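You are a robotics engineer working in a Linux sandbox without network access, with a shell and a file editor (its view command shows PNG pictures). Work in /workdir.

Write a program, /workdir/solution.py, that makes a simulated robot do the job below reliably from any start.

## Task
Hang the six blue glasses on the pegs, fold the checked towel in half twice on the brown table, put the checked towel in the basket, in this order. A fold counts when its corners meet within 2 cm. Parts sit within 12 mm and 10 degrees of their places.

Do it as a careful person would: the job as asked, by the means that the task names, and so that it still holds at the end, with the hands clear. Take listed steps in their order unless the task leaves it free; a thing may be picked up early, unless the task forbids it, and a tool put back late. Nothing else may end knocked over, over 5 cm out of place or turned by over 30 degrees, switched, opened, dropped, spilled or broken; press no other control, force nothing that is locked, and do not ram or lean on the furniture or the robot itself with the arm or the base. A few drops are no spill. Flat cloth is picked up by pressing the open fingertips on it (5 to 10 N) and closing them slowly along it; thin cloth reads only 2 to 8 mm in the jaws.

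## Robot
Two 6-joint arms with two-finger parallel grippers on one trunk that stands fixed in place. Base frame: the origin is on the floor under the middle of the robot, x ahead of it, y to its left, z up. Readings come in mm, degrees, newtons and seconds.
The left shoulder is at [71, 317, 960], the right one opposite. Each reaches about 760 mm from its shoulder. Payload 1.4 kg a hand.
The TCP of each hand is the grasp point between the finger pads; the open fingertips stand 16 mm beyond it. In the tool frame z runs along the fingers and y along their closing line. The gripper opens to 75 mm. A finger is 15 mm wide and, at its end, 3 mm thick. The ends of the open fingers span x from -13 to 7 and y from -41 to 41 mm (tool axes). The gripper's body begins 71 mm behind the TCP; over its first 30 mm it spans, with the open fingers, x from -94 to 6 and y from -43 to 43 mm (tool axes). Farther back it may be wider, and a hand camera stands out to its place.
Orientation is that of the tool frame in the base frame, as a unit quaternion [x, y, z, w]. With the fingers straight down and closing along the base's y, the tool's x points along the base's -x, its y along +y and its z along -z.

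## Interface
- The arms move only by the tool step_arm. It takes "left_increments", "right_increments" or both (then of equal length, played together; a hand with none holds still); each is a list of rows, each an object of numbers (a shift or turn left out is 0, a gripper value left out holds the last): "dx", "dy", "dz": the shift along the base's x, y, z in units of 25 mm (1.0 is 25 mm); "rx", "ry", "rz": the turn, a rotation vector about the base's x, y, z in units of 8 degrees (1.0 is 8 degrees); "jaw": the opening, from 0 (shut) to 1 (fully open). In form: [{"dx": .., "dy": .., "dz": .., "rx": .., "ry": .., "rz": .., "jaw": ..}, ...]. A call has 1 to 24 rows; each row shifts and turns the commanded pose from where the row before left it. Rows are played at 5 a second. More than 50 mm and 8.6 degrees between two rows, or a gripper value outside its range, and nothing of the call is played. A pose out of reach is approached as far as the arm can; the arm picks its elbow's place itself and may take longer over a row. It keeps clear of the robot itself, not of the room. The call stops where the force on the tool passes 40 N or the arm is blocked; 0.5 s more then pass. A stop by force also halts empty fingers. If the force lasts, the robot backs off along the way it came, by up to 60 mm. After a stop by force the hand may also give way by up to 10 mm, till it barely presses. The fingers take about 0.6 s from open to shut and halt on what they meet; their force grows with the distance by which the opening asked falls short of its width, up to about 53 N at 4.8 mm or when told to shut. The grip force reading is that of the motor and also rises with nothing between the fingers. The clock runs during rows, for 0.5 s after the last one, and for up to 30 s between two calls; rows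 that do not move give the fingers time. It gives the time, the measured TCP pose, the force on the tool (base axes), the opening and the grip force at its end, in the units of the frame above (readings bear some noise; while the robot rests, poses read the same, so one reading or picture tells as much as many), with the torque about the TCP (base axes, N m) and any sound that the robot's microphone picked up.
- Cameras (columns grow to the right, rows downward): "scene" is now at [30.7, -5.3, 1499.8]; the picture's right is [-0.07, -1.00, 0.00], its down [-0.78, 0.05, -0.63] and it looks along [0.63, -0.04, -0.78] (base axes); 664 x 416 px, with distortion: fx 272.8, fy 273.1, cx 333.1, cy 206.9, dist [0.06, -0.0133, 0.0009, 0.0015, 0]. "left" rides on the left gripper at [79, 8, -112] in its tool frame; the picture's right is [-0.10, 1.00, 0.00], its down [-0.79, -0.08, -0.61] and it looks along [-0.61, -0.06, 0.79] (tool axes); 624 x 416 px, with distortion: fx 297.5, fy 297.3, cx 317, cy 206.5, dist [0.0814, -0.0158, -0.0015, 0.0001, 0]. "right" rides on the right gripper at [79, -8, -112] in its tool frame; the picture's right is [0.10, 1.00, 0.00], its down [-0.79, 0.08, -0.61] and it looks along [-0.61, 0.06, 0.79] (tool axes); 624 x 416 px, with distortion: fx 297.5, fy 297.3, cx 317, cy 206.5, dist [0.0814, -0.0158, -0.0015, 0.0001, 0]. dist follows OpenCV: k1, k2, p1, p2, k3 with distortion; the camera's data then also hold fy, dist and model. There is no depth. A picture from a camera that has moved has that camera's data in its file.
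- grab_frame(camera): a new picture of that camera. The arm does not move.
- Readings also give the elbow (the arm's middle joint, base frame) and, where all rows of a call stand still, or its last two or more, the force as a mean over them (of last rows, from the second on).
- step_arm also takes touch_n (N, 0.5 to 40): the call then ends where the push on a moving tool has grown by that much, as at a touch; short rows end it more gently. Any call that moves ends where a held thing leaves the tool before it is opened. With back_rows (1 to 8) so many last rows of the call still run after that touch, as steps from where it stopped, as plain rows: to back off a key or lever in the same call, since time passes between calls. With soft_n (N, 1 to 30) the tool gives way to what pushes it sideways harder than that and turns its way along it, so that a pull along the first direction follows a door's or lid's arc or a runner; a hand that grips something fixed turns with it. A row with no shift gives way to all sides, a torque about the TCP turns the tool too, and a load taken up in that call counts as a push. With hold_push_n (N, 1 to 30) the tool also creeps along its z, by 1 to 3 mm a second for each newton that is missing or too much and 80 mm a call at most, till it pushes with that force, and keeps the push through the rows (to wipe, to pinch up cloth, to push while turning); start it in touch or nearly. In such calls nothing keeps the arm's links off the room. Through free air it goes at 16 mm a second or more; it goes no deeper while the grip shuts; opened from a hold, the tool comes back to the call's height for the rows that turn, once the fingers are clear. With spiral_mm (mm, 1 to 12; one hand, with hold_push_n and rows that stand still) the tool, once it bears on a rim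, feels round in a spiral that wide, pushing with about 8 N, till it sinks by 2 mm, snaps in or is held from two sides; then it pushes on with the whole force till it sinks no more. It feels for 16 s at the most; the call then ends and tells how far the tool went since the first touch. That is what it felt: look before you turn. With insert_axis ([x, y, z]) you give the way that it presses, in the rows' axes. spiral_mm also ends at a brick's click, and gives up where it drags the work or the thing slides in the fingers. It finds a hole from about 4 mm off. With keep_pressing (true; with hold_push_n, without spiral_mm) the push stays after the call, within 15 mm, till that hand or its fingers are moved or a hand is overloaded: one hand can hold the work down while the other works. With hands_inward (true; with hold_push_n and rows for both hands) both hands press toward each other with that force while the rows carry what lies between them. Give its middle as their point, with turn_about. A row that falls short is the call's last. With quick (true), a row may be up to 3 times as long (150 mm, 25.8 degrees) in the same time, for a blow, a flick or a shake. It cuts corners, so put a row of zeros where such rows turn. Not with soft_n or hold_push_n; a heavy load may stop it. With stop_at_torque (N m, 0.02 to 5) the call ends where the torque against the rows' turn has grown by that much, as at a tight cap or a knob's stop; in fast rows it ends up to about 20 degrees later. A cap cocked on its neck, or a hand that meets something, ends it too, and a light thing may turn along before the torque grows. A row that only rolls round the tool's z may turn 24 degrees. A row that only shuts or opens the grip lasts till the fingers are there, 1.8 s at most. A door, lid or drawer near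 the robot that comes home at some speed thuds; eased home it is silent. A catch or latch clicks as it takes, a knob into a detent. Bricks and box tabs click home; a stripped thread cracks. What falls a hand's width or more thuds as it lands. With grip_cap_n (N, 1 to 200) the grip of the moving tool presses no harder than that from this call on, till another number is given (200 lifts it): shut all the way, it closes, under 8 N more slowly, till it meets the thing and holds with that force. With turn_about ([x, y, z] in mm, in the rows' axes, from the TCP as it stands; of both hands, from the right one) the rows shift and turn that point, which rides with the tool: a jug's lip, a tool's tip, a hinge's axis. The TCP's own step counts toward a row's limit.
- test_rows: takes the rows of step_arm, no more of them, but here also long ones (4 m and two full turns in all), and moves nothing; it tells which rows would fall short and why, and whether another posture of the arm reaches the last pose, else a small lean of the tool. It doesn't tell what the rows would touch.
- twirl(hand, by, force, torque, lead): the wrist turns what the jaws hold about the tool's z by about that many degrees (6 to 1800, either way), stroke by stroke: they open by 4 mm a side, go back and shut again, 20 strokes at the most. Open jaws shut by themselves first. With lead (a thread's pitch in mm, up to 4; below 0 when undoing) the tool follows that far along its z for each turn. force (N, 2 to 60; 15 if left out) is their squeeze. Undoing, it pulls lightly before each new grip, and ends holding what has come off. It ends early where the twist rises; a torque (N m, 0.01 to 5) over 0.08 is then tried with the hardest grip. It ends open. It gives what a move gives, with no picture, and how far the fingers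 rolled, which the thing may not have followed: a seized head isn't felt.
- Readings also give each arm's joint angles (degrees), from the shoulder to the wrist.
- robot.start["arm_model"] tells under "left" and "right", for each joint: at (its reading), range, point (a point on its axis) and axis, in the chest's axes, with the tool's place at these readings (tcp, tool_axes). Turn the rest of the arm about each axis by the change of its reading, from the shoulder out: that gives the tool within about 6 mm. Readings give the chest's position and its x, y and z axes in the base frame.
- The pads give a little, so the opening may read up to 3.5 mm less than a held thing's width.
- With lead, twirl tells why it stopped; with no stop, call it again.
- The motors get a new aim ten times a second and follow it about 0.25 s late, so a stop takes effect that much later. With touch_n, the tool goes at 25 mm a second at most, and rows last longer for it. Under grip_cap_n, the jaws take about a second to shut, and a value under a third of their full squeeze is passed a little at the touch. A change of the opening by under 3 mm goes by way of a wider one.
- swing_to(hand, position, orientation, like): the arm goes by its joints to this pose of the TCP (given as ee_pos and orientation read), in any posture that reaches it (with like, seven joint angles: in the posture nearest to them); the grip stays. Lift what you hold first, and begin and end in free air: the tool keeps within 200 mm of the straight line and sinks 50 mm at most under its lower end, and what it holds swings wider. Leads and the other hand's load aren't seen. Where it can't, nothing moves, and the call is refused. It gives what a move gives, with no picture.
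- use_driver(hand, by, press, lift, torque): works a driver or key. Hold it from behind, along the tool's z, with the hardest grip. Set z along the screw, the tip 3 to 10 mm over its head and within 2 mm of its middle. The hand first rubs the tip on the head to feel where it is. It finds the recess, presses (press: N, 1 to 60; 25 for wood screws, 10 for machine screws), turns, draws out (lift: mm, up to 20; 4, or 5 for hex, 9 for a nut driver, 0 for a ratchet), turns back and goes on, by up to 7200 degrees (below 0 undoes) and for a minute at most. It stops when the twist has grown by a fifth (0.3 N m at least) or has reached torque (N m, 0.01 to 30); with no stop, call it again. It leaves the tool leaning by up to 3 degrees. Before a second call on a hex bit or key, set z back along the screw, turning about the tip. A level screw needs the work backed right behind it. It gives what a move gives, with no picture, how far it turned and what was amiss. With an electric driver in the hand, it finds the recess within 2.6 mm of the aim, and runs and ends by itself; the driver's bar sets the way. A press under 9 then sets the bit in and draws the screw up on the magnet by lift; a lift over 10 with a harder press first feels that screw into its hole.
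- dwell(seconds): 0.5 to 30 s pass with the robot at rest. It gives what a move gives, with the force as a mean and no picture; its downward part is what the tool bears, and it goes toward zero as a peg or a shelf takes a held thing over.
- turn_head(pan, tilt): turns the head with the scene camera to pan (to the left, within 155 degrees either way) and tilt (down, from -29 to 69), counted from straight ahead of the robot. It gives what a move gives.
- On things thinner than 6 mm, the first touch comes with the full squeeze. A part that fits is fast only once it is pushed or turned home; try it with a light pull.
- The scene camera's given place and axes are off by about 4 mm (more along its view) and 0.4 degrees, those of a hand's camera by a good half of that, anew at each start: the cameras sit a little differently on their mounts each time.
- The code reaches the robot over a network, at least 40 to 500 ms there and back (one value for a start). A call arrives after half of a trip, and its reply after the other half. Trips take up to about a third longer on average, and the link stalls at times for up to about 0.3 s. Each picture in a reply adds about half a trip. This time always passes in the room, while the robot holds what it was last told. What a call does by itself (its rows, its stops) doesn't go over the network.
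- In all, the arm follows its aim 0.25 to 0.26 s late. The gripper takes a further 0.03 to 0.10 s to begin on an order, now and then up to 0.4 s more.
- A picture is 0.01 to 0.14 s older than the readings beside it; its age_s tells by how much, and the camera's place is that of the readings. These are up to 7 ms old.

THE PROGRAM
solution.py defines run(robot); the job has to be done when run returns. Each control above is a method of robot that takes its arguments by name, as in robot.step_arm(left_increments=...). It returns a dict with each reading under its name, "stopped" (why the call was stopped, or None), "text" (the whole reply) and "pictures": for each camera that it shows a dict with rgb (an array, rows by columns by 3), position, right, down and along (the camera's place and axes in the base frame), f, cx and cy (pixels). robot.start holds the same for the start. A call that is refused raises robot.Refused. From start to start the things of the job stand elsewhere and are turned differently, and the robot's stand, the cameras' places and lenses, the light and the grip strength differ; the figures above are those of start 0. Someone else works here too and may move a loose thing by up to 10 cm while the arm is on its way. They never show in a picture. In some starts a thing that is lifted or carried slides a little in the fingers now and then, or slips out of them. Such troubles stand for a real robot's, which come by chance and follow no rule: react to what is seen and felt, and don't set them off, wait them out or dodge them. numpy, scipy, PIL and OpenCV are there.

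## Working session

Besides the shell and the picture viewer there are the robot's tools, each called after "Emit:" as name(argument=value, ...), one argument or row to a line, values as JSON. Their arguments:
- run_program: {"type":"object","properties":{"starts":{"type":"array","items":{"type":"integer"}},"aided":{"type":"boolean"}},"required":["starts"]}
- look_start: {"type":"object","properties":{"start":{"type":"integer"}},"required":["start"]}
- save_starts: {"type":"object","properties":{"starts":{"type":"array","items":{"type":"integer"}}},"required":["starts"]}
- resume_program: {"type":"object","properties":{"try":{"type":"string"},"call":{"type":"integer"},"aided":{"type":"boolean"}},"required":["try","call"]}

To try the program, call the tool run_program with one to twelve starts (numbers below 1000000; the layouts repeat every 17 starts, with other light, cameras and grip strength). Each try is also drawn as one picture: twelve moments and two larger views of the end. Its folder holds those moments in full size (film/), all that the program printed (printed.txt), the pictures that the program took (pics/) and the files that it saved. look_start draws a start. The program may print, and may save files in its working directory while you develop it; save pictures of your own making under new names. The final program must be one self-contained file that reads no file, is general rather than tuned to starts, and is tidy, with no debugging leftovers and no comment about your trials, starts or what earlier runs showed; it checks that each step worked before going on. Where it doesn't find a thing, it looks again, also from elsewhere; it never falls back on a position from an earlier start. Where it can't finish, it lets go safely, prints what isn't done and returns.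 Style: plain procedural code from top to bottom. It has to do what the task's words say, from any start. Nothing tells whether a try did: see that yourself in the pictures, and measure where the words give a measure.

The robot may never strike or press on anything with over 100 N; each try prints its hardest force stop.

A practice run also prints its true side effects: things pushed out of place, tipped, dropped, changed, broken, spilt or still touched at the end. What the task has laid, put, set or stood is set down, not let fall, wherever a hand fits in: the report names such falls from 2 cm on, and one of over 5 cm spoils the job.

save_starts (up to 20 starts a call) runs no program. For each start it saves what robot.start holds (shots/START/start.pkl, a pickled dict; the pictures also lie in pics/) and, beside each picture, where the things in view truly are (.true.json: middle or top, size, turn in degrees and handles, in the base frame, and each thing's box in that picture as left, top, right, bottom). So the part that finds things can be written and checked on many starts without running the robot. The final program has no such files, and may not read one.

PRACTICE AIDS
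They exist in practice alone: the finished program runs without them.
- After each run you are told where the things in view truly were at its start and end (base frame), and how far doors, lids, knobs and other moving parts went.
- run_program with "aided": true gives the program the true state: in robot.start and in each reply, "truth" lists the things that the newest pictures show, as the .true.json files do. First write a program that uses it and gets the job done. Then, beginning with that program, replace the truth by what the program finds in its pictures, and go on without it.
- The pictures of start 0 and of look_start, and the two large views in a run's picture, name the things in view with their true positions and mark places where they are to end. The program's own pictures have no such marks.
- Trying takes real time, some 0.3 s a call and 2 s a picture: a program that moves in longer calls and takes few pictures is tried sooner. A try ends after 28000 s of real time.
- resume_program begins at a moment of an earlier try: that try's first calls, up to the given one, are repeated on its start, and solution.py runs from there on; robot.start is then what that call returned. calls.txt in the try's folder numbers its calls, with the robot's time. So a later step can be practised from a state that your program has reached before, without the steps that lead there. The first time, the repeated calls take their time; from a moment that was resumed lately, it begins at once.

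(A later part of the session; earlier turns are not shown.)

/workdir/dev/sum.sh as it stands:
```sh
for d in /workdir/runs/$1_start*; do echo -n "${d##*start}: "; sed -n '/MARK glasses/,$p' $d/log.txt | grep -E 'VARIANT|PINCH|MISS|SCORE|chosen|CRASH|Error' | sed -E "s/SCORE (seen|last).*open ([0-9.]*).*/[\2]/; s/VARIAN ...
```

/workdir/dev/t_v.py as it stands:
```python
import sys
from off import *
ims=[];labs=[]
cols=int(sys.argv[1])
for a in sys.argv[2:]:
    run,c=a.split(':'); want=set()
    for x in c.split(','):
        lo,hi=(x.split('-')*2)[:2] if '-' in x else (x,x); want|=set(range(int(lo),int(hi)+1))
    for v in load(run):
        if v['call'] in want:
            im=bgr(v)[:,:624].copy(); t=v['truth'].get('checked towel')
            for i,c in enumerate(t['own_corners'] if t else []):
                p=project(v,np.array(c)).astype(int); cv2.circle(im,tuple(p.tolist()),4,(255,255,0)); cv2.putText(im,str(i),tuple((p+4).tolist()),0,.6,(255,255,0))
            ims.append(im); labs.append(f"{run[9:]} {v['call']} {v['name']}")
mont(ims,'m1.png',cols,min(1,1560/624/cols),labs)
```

View /workdir/dev/m1.png

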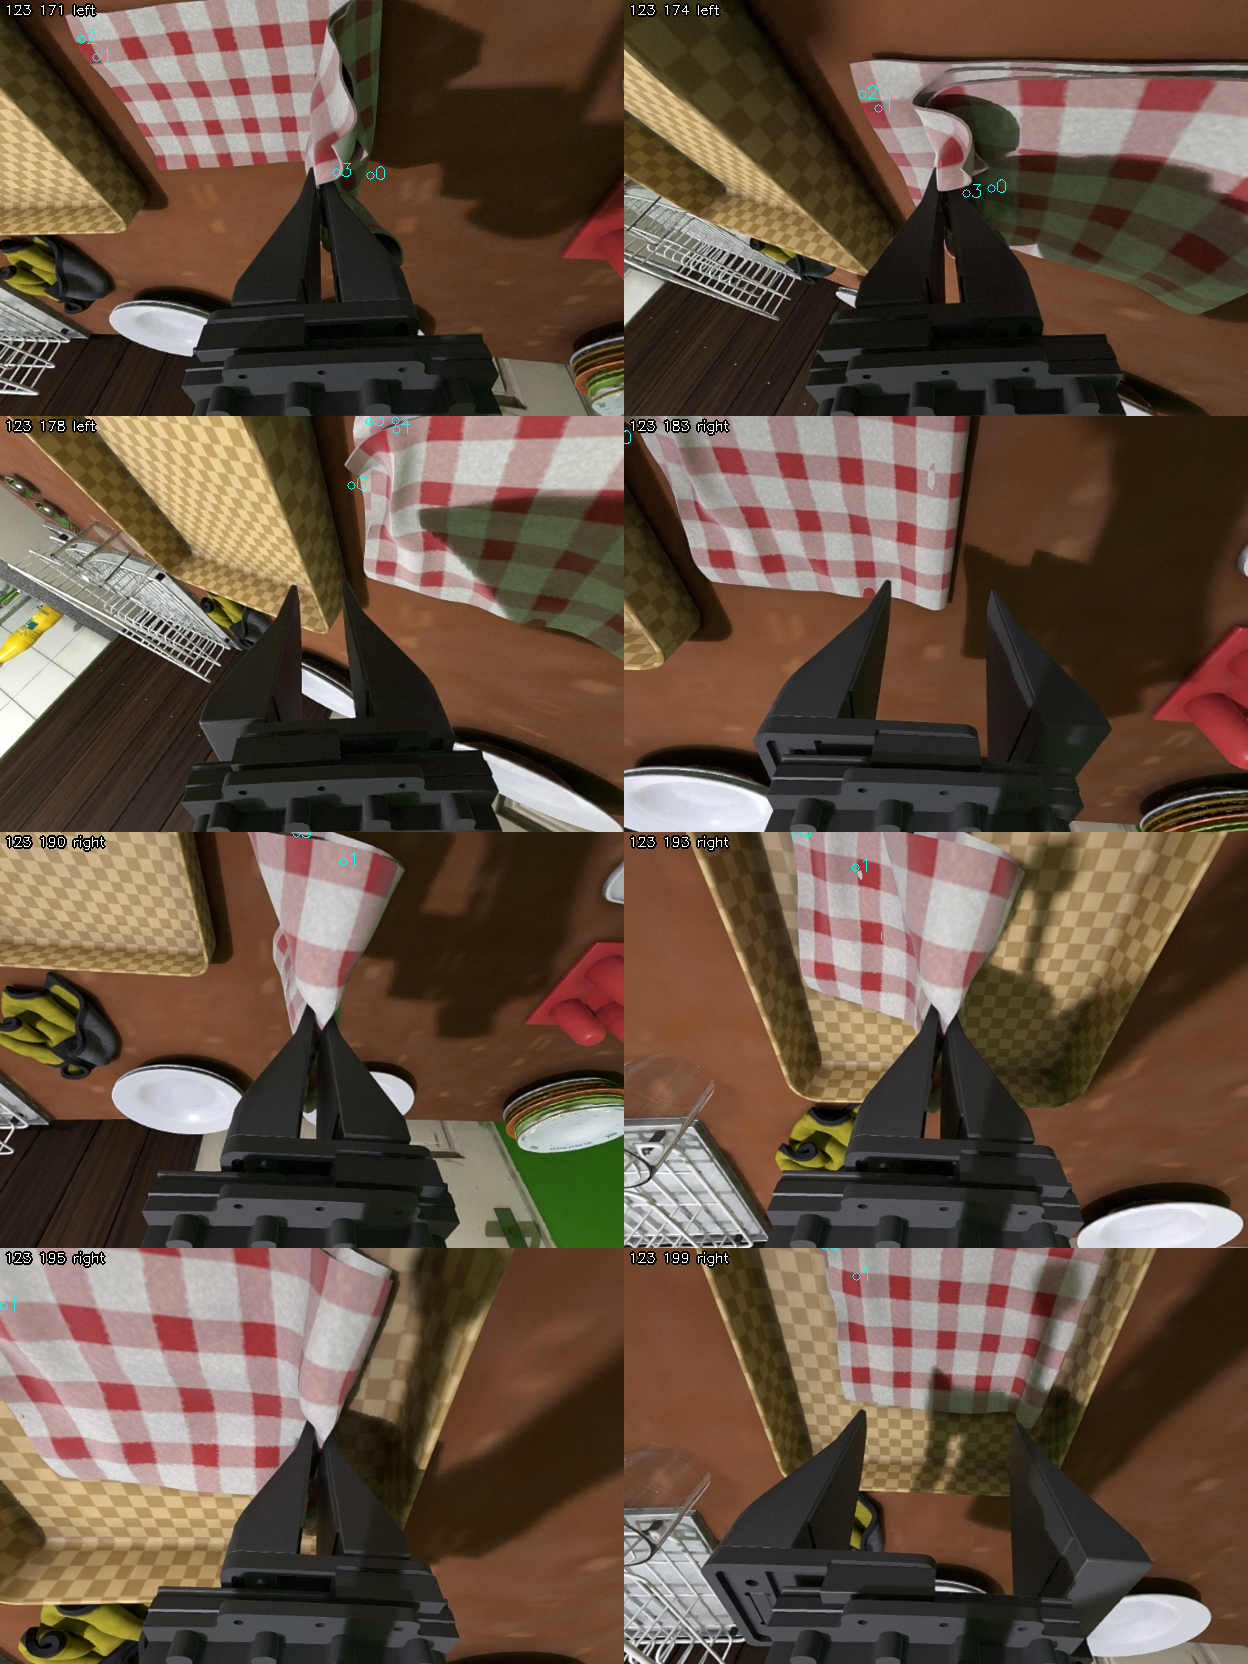

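```bash
cd /workdir/runs; for d in 014_start* 015_start*; do if grep -q "VARIANT fold1" $d/log.txt; then echo "== $d"; sed -n '/VARIANT fold1/,$p' $d/log.txt | grep -E "VARIANT|close|PINCH|SCORE|strip|offsets|moved|tilts|MISS" | cut -c1-200 | head -24; fi; done
```

```text
== 014_start123
VARIANT fold1 40 bias 8
tilts [0, 0] [-95, 85]
close left [ 5.8 -4.1] truth [14.9  0.3]
close right [5.8 1.4] truth [15.9 -4. ]
PINCH {'left': 2.3, 'right': 2.7}
SCORE fold1 t 314.1 03 9 12 16 01 374 32 374 02 379 13 369 open 0.5 top 765.0
strip 383.06 154.83 0.89
offsets {'left': array([-1.,  5.]), 'right': array([15.,  5.])}
VARIANT nudge 2 {'left': array([-1.1,  4.9]), 'right': array([16.4,  2.7])}
tilts [0, 0] [-2, -2]
moved {'left': array([0.5, 1.8, 0.4]), 'right': array([15.3,  2.1,  1.5])}
offsets {'left': array([-1.,  5.]), 'right': array([13.,  4.])}
VARIANT nudge 2 {'left': array([-1.1,  4.4]), 'right': array([14.2,  2.5])}
tilts [0, 0] [-2, -2]
moved {'left': array([ 0.1,  1.4, -0.1]), 'right': array([12.5,  2.3,  1.2])}
offsets {'left': array([-1.,  5.]), 'right': array([12.,  4.])}
SCORE nudged t 355.9 03 9 12 14 01 375 32 374 02 379 13 370 open 0.5 top 765.0
VARIANT fold2 hang left 46 press 2
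PINCH {'left': 3.9}
MISS an edge of the towel is not to be seen
```

```bash
cd /workdir/dev; cat t_reg.py t_pat.py show6.py simbot.py; bash sum.sh 014 | cut -c1-600
```

```text
from off import *
DBG.echo=False
def regular(towel,angle,sig=20,period=35.5):
    w=shrunk(towel.mask,4/towel.cell).astype(np.float32); blur=lambda a,s:cv2.GaussianBlur(a.astype(np.float32),(0,0),s/towel.cell)
    mean=lambda a,s:blur(a*w,s)/(blur(w,s)+1e-4)
    d=towel.dye-mean(towel.dye,sig); model=0
    for a in (angle,angle+90):
        ph=towel.grid@toward(a)*2*np.pi/period
        model=model+2*(mean(d*np.cos(ph),sig)*np.cos(ph)+mean(d*np.sin(ph),sig)*np.sin(ph))
    return mean((d-model)**2,7)/(np.median(mean(d**2,sig)[w>0])+1e-6)
def lattice(towel,period=35.5):
    w=shrunk(towel.mask,4/towel.cell); P=towel.grid[w]; d=towel.dye[w]-towel.dye[w].mean()
    A=np.arange(-45,45,1.5); s=[sum(abs((d*np.exp(2j*np.pi*(P@toward(a+k))/period)).mean()) for k in(0,90)) for a in A]
    return A[np.argmax(s)]
ims=[];labs=[]
for run,calls in (('014_start135',(53,87,103,120,138,154)),('014_start125',(114,131,148,165)),('014_start132',(112,129,146)),('014_start123',(102,118)),('014_start120',(89,105)),('014_start119',(85,))):
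    keep=pickle.load(open(f'/workdir/runs/{run}/mark_glasses.pkl','rb'))[1]
    for v in load(run):
        if v['call'] in calls:
            for n in('stands','tray','edge','tray_seen'): setattr(bot,n,keep.get(n))
            choose_site(v); t=towel_map(v,on_site(140),225,1.5); a=lattice(t); r=regular(t,a)
            im=from_above(v,bgr(v),t.grid,752).astype(np.uint8); h=cv2.applyColorMap((np.clip(r,0,1)*255).astype(np.uint8),cv2.COLORMAP_JET); h[~t.mask]=0
            ims.append(np.hstack([im[::-1,::-1],h[::-1,::-1]])[30:-30]); labs.append(f"{run[9:]} {v['call']} {a}")
mont(ims,'m1.png',3,1,labs)
from off import *
ims=[];labs=[]
for run,calls in (('010_start55',(202,255)),):
    for v in load(run):
        if v['call'] in calls:
            g=plan_grid((460,-50),240,0.62); im=from_above(v,bgr(v),g,752).astype(np.uint8)[::-1,::-1].copy(); ims.append(im); labs.append(str(v['call']))
mont(ims,'m1.png',2,1,labs)
ims=[];labs=[]
for run in ('010_start55','010_start67','010_start52','010_start66'):
    for v in load(run):
        t=v['truth'].get('checked towel')
        if v['name']!='scene' and t and v['call']>165:
            p=forward(v['name'],true_joints(v['joints'][v['name']],0,bot.arm[v['name']].errors)); tip=p[0]+p[1][:,2]*90
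            d=[dist(tip[:2],c[:2]) for c in t['own_corners']]
            if min(d)<35 and len(ims)<20 and t['own_corners'][np.argmin(d)][2]<756:
                c=t['own_corners'][np.argmin(d)]
                g=plan_grid(c[:2],75,0.5); im=from_above(v,bgr(v),g,752).astype(np.uint8)[::-1,::-1].copy(); cv2.circle(im,(150,150),3,(255,255,0)); ims.append(im); labs.append(f"{run[9:]} {v['call']} c{np.argmin(d)} z{c[2]}")
mont(ims,'m2.png',5,1,labs)
import sys,re
from off import *
# show6.py run ... : one row per run, the judged top views, with the places that were pinched next
rows=[]
scale=float(sys.argv[1])
for run in sys.argv[2:]:
    txt=open(f'/workdir/runs/{run}/log.txt').read()
    first=int(re.search(r'MARK glasses call (\d+)',txt).group(1))
    site=re.search(r'site \S+ \[\s*(\S+)\s+(\S+?)\s*\]',txt); cx,cy=float(site.group(1))+160,float(site.group(2))
    row=[]
    for v in load(run):
        m=re.search(r'\[%d\] look scene[^\n]*\nbasket(.*?)(?=look scene|\Z)'%v['call'],txt,re.S)
        if v['name']=='scene' and v['call']>first and m:
            g=plan_grid((cx,cy),230,scale); im=from_above(v,bgr(v),g,752).astype(np.uint8)[::-1,::-1].copy()
            px=lambda q:tuple((len(g)-1-(np.array(q[:2])-g[0,0])/scale)[::-1].astype(int).tolist())
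            for a,b in re.findall(r'middle \[(.*?)\] \[(.*?)\]',m.group(1)):
                cv2.circle(im,px(np.fromstring(a,sep=' ')+np.fromstring(b,sep=' ')),4,(0,255,0),-1)
            cv2.putText(im,f"{run[9:]} {v['call']}",(2,12),0,.45,(255,255,255)); row.append(im)
    rows.append(row)
n=max(map(len,rows))
cv2.imwrite('m1.png',np.vstack([np.hstack(r+[r[0]*0]*(n-len(r))) for r in rows]))
"""a kinematic stand-in for the robot: catches exceptions and unreachable poses offline"""
from off import *
import off
class Kin:
    Refused=RuntimeError
    def __init__(s,pics): s.pics=pics; s.w={h:75. for h in HANDS}; s.t=0; s.grip=3.
    def step_arm(s,**kw):
        r=dict(bot.now,stopped=None,text='')
        for h in HANDS:
            rows=kw.get(h+'_increments')
            if rows is None: continue
            for row in rows:
                assert np.linalg.norm([row[k] for k in('dx','dy','dz')])*25<=50 and np.linalg.norm([row[k] for k in('rx','ry','rz')])*8<=8.6,row
                if 'jaw' in row: assert 0<=row['jaw']<=1; s.w[h]=max(row['jaw']*75,s.grip)
            a=bot.arm[h]; q=np.zeros(7); q[a.used]=a.sent+DROOP-FRICTION*a.side; r[h+'_joint angles']=q; r[h+'_width']=s.w[h]; n=len(rows)
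        s.t+=0.2*n+0.5; r['clock']=round(s.t,1)
        c=clearance({h:bot.arm[h].aim for h in HANDS})
        if c<5: print('CLEARANCE',c,[bot.arm[h].aim[0] for h in HANDS])
        return r
    def grab_frame(s,camera): return dict(pictures={camera:s.pics[camera]})
119: 105 m0 {L3.1, R2.2} m0 {L4.0, R0.0} MISS the fingers did not catch the towel m0 {L2.2, R2.9} m0 {L1.9, R1.9} CRASH Traceback (most recent call last): TypeError: 'NoneType' object is not subscriptable 
120: 70 m0 {L2.3, R2.3} m0 {L2.0, R3.2} m0 {L2.3, R2.0} m0 {L2.0, R2.0} CRASH Traceback (most recent call last): TypeError: 'NoneType' object is not subscriptable 
121: 70 m0 {L2.2, R2.7} m0 {L3.4, R3.4} m0 {L2.1, R7.1} m0 {L4.3, R6.4} m0 {L3.5, R3.6} m0 {L4.8, R7.8} m0 {L1.8, R2.7} 
123: 70 [0.21] m0 {L2.7, R2.3} [0.64] m0 {L2.7, R3.1} [0.64] m0 {L2.3, R0.0} MISS the fingers did not catch the towel [0.61] m0 {L3.5, R2.3} [0.79] m0 {L2.3, R2.0} [0.82] fold1 40 bias 8 {L2.3, R2.7} fold1 03 9 12 16 01 374 32 374 02 379 13 369 open 0.5 top 765.0 nudge 2 {Larray([-1.1,  4.9]), Rarray([16.4,  2.7])} nudge 2 {Larray([-1.1,  4.4]), Rarray([14.2,  2.5])} nudged 03 9 12 14 01 375 32 374 02 379 13 370 open 0.5 top 765.0 fold2 hang left 46 press 2 {L3.9} MISS an edge of the towel is not to be seen 
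125: 105 m0 {L2.7, R2.9} m0 {L4.5, R2.4} m0 {L1.8, R2.4} m0 {L2.0, R2.5} m0 {L2.4, R1.8} m0 {L2.4, R3.5} m0 {L2.5, R3.4} 
126: 105 m0 {L2.2, R2.5} m0 {L3.1, R1.7} m0 {L3.6, R2.2} m0 {L6.2, R3.4} m0 {L2.0, R3.4} m0 {L4.5, R2.2} m0 {L2.2, R2.8} 
127: 
130: 70 m0 {L2.4, R3.2} m0 {L4.3, R3.5} m0 {L2.2, R2.4} CRASH Traceback (most recent call last): TypeError: 'NoneType' object is not subscriptable 
131: 70 m0 {L2.8, R2.8} m0 {L2.5, R3.7} m1 {L2.5, R3.9} m0 {L2.3, R2.8} m0 {L2.3, R0.2} MISS the fingers did not catch the towel m2 {L2.3, R3.0} m0 {L2.3, R2.1} 
132: 70 m0 {L3.1, R3.2} m0 {L2.0, R4.1} m0 {L0.0, R2.7} MISS the fingers did not catch the towel [0.46] m0 {L0.0, R1.9} MISS the fingers did not catch the towel [0.47] m0 {L1.9, R2.9} [0.62] m0 {L2.2, R1.9} [0.76] m0 {L1.9, R2.2} [0.74] 
133: 105 m0 {L2.6, R2.6} m1 {L1.8, R2.6} m0 {L1.5, R2.2} m0 MISS an arm fell short of its pose m0 MISS an arm fell short of its pose m0 MISS an arm fell short of its pose m0 MISS an arm fell short of its pose 
135: 70 m0 {L2.3, R2.5} m0 {L1.9, R3.8} m0 {L1.8, R3.7} m0 {L2.3, R1.9} m0 {L2.0, R2.2} m0 {L2.3, R5.2} m0 {L2.0, R1.9} 
```

```bash
cd /workdir/dev; python3 show6.py 2.4 014_start119 014_start120 014_start121 014_start123 014_start125 014_start126 014_start130 014_start131 014_start132 014_start135 > /dev/null; python3 -c "
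import cv2; print(cv2.imread('m1.png').shape)"; cd ../runs; for d in 010_start* 012_start* 013_start*; do if grep -q "VARIANT fold" $d/log.txt; then echo "== $d"; sed -n '/VARIANT fold/,$p' $d/log.txt | grep -E "VARIANT|SCORE|MISS" | cut -c1-160 | head -12; fi; done
```

```text
(1930, 1544, 3)
== 013_start102
VARIANT fold1 middles 40 away 0
== 013_start109
VARIANT fold1 middles 40 away 1
== 013_start110
VARIANT fold1 middles 30 away 0
SCORE fold1 t 319.7 03 23 12 27 01 378 32 373 02 390 13 360 open 0.5 top 766.0
== 013_start113
VARIANT fold1 middles 40 away 1
MISS no room
== 013_start115
VARIANT fold1 middles 40 away 1
```

View /workdir/dev/m1.png

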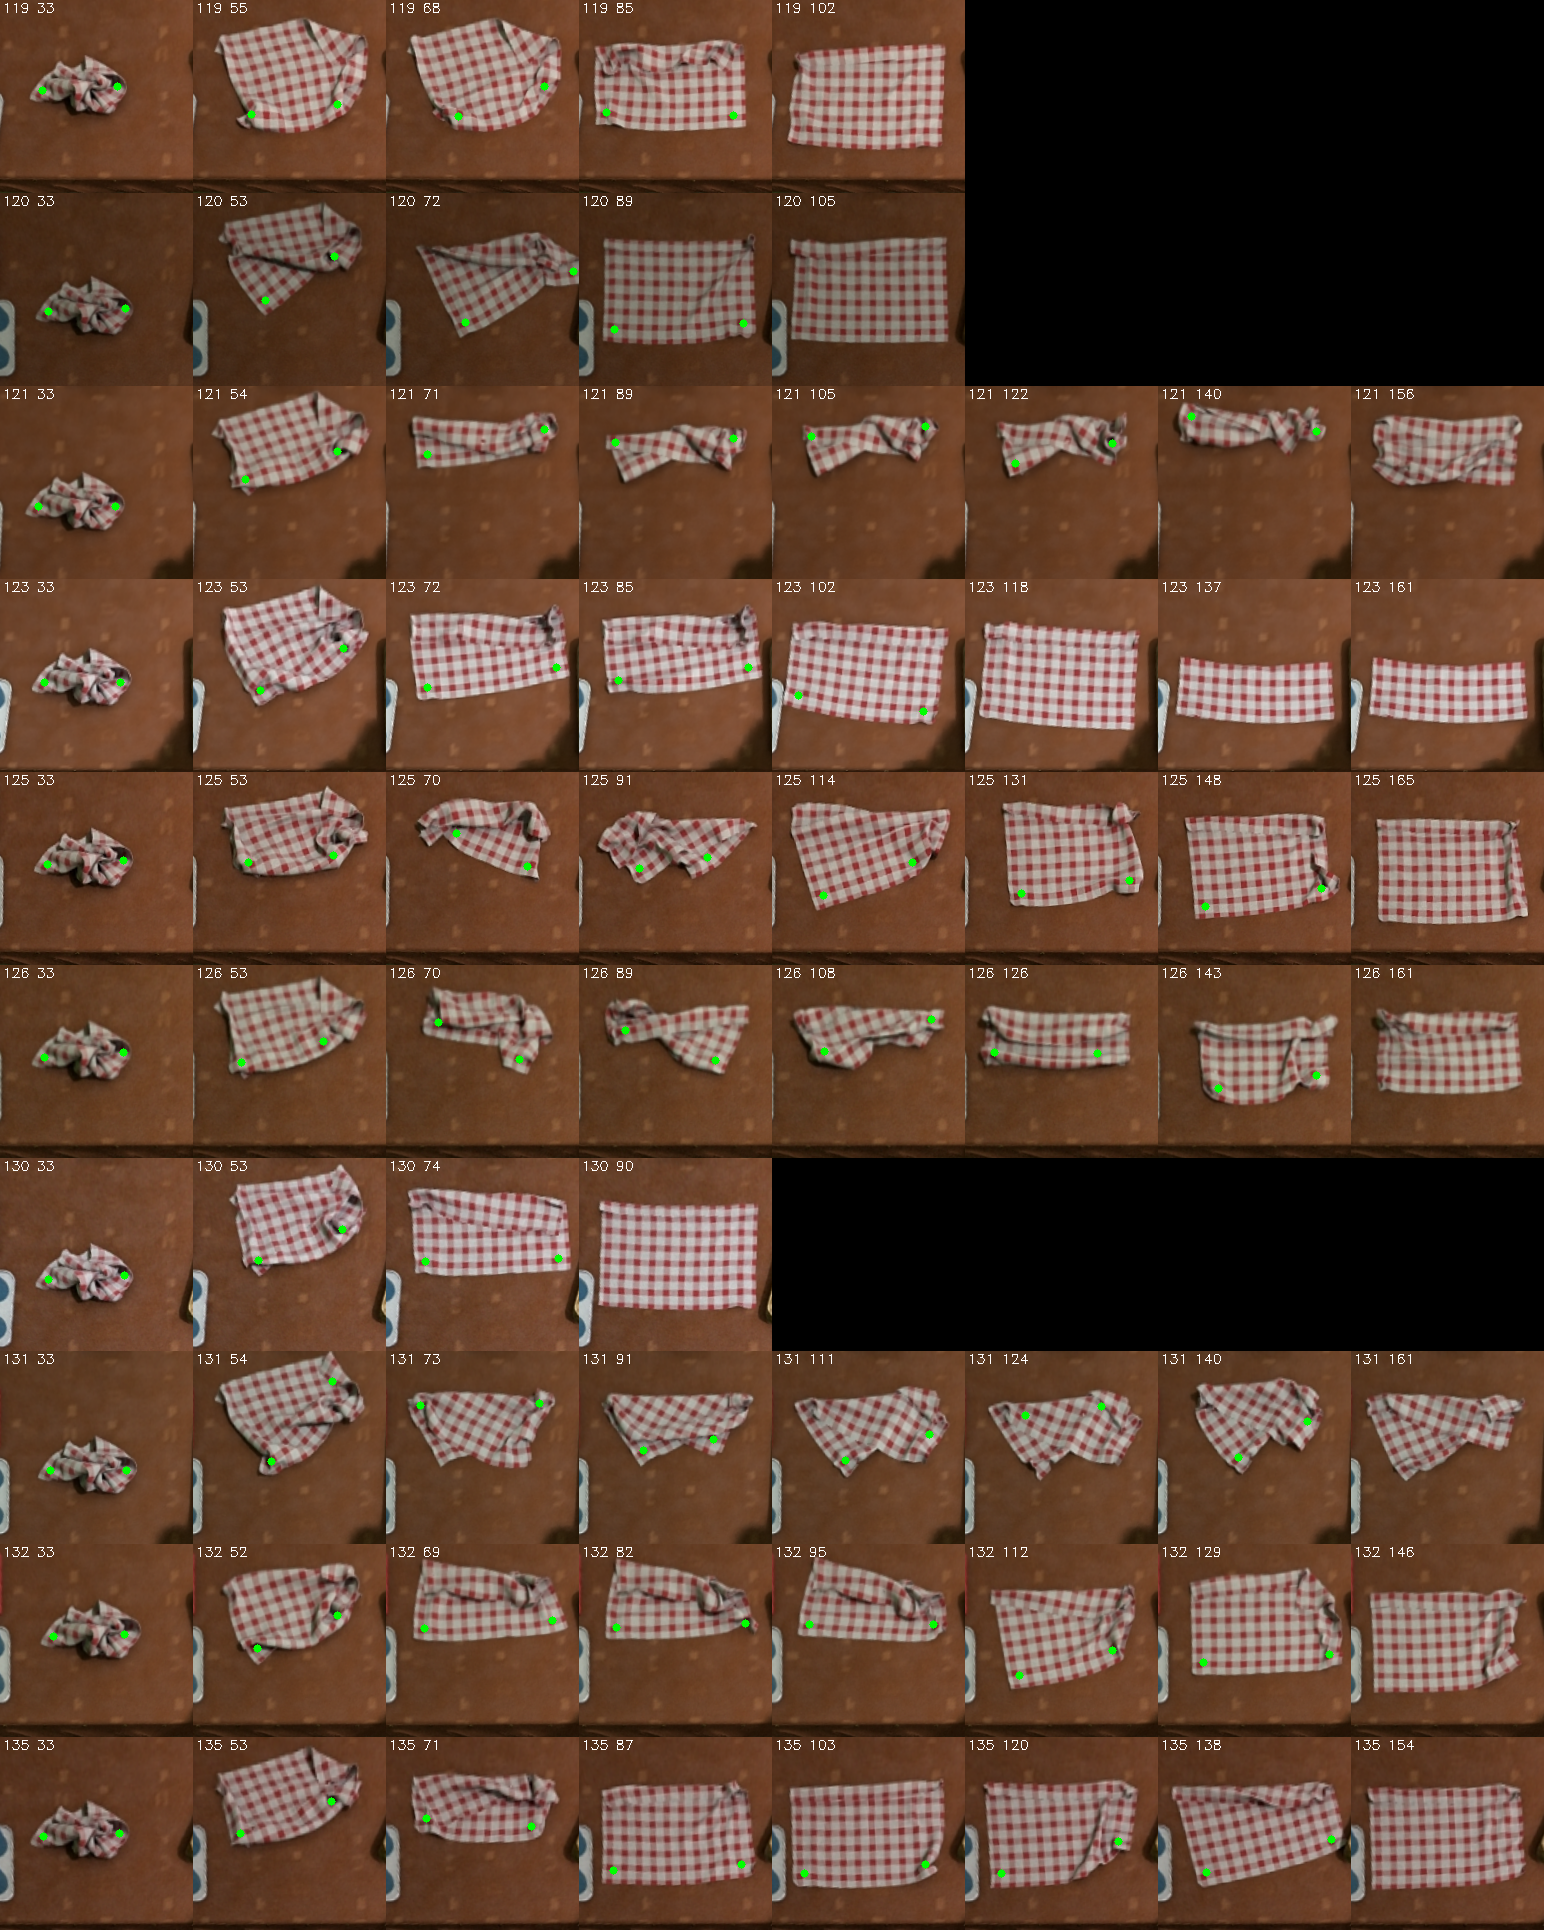

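```bash
cd /workdir/dev; grep -E "look (left|right)" ../runs/014_start123/log.txt | tail -14 | cut -c1-120; grep -E "look (left|right)|SCORE" ../runs/013_start110/log.txt | tail -8 | cut -c1-120;  python3 t_v.py 2 014_start123:120-121,139-140,158-159 >/dev/null
```

```text
   [125] look left [[581, 136, 757], [561, -227, 756], [365, -225, 751], [395, 145, 758]] 0.82 774.0
   [126] look right [[581, 136, 757], [561, -227, 756], [365, -225, 751], [395, 145, 758]] 0.82 774.0
   [129] look left [[557, 135, 759], [538, -225, 757], [376, -227, 751], [405, 146, 758]] 0.75 783.0
   [130] look right [[557, 135, 759], [538, -225, 757], [376, -227, 751], [405, 146, 758]] 0.75 783.0
   [139] look left [[399, 140, 751], [401, -234, 759], [386, -239, 762], [400, 135, 758]] 0.5 765.0
   [140] look right [[399, 140, 751], [401, -234, 759], [386, -239, 762], [400, 135, 758]] 0.5 765.0
   [149] look left [[399, 140, 751], [400, -235, 757], [387, -239, 763], [400, 135, 758]] 0.5 765.0
   [150] look right [[399, 140, 751], [400, -235, 757], [387, -239, 763], [400, 135, 758]] 0.5 765.0
   [158] look left [[399, 140, 751], [399, -235, 757], [387, -239, 763], [400, 135, 758]] 0.5 765.0
   [159] look right [[399, 140, 751], [399, -235, 757], [387, -239, 763], [400, 135, 758]] 0.5 765.0
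   [163] look left [[399, 140, 751], [399, -235, 757], [387, -239, 763], [400, 135, 758]] 0.5 765.0
   [167] look left [[399, 140, 751], [399, -235, 757], [387, -239, 763], [400, 135, 758]] 0.5 765.0
   [170] look left [[416, 135, 751], [399, -234, 757], [387, -238, 763], [408, 124, 784]] 0.48 787.0
   [177] look left [[435, -54, 861], [455, 122, 751], [456, 90, 759], [412, -50, 884]] 0.28 917.0
   [157] look right [[485, 320, 751], [494, -58, 759], [471, -70, 751], [499, 302, 751]] 0.5 766.0
SCORE fold1 t 319.7 03 23 12 27 01 378 32 373 02 390 13 360 open 0.5 top 766.0
   [161] look left [[485, 320, 751], [494, -58, 759], [471, -70, 751], [499, 302, 751]] 0.5 766.0
   [167] look left [[478, 321, 766], [495, -52, 758], [480, -52, 753], [488, 316, 764]] 0.48 780.0
   [172] look left [[485, 323, 751], [495, -52, 758], [479, -52, 753], [496, 317, 752]] 0.49 767.0
   [178] look left [[491, 318, 751], [499, -42, 758], [486, -44, 753], [501, 310, 753]] 0.45 787.0
   [184] look right [[493, 318, 751], [499, -42, 758], [486, -44, 753], [503, 311, 752]] 0.48 767.0
   [190] look right [[498, 311, 751], [504, -28, 756], [499, -34, 755], [507, 303, 752]] 0.45 785.0
```

View /workdir/dev/m1.png

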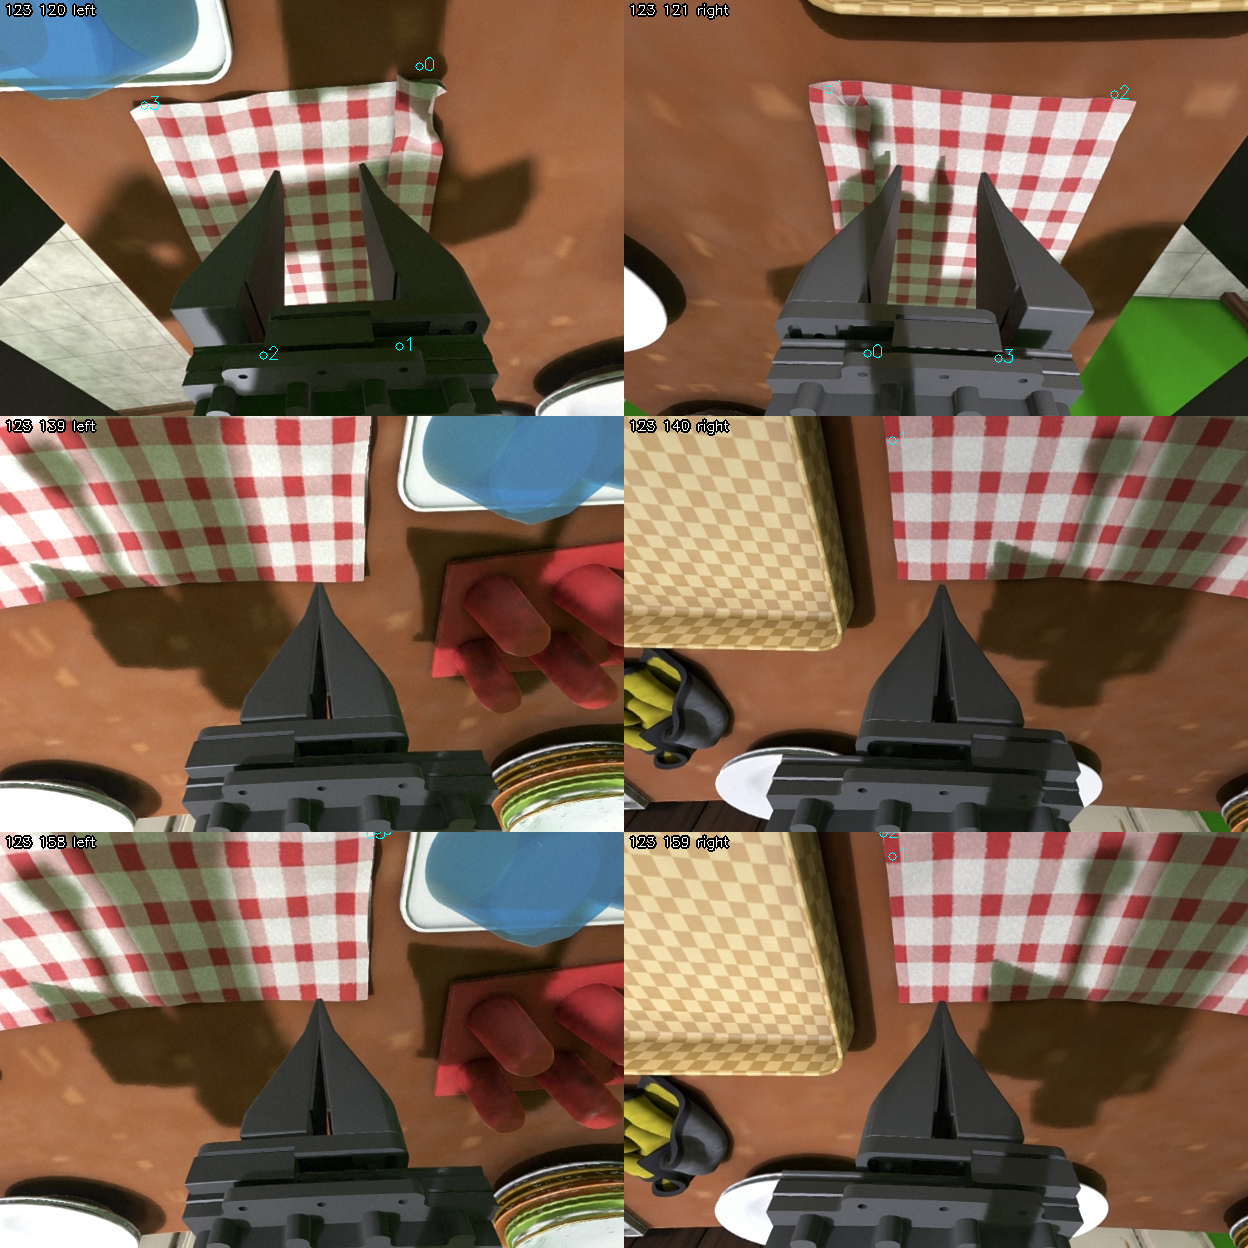

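```bash
cd /workdir/dev; ls ../shots | tr '\n' ' '; cat t_lane3.py; for d in ../runs/01[0-4]_start*; do s=${d##*start}; echo "$((s%17)) $(grep -m1 '^site' $d/log.txt) $(grep -m1 '^tray' $d/log.txt) $(grep -m1 '^basket' $d/log.txt)"; done | sort -n | awk 'NF>3 && !seen[$1]++'
```

```text
0 1 10 11 12 13 14 15 16 2 3 4 5 6 7 8 9 from off import *
ims=[]
for s in (20,21,22,25,26,44):
    V=load(f'009_start{s}'); c=pickle.load(open(f'/workdir/runs/009_start{s}/mark_glasses.pkl','rb'))[0]
    v=[v for v in V if v['name']=='scene' and v['call']<=c][-1]
    find_lane(v); bot.lane=(-1000,1000); t=towel_map(v,(500,50),450,3.0)
    th=(v['v']>-0.24)|((v['u']<0.24)&(v['light'][...,1]>0.55))
    im=from_above(v,bgr(v),t.grid).astype(np.uint8); im0=im.copy(); im[from_above(v,th,t.grid)>0.5,0]=255; im[t.mask,1]=255
    ims+= [im0[::-1,::-1].copy(),im[::-1,::-1].copy()]
mont(ims,'m1.png',4,1.3)
0 site 317.0 [353.  90.] 0 24.86 tray [448.4 448.9  -8.9] basket [ 515.6 -311.3   18. ] 0.73
1 site 218.0 [320. 105.] 0 14.53 tray [361.3 438.5   0.2] 0.85 basket [ 463.  -269.    77.6] 0.83
2 site 215.0 [320. -15.] 0 34.1 tray [353.1 341.7  -2.8] basket [ 447.  -396.2    2.9] 0.73
3 site 311.0 [359.6  95. ] 4 20.31 tray [439.3 435.2   5. ] 0.85 basket [ 534.1 -282.1  -64.3] 0.82
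4 site 257.0 [320. -50.] 0 8.1 tray [390.  289.3  -6.1] basket [ 426.4 -399.8   -0.9] 0.73
5 site 317.0 [353.  85.] 0 40.12 tray [453.  443.3   2.9] 0.85 basket [ 542.3 -291.1   -1.6] 0.74
6 site 317.0 [353.   5.] 0 33.17 tray [458.4 357.2  -0.7] 0.85 basket [ 564.8 -396.2   74.7] 0.8
7 site 314.0 [350.   0.] 0 40.23 tray [450.9 358.5   0.2] 0.85 basket [ 524.  -389.7   -3.7] 0.74
8 site 212.0 [320. 135.] 0 34.34 tray [351.  496.5  -4.8] basket [ 386.6 -240.    -0.4] 0.72
9 site 188.0 [396.1  90. ] -4 19.65 tray [301.2 384.7  -2.6] basket [ 385.4 -272.5   -8.1] 0.74
10 site 314.0 [368.8  25. ] 6 2.52 tray [447.6 350.    4.4] 0.85 basket [ 527.6 -322.2  -67.7] 0.82
11 site 218.0 [326.6 160. ] -2 8.42 tray [360.5 488.4  -3.1] basket [ 429.6 -214.1   74.3] 0.83
12 site 218.0 [320.  10.] 0 17.16 tray [359.4 347.3   0.4] basket [ 411.3 -358.3   -6. ] 0.74
13 site 317.0 [359.6 -35. ] 2 17.89 tray [451.2 306.1   0.9] basket [ 507.  -416.9   13.3] 0.73
14 site 209.0 [320.   5.] 0 22.43 tray [345.9 351.9  -2. ] 0.85 basket [ 418.  -373.7   -7.7] 0.72
15 site 311.0 [359.6  70. ] 4 4.14 tray [455.4 393.8   4.4] 0.85 basket [ 551.3 -275.3   80.4] 0.8
16 site 275.0 [326.3   0. ] 2 15.46 tray [412.1 330.    1.1] 0.85 basket [ 506.6 -385.9   65. ] 0.83
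```

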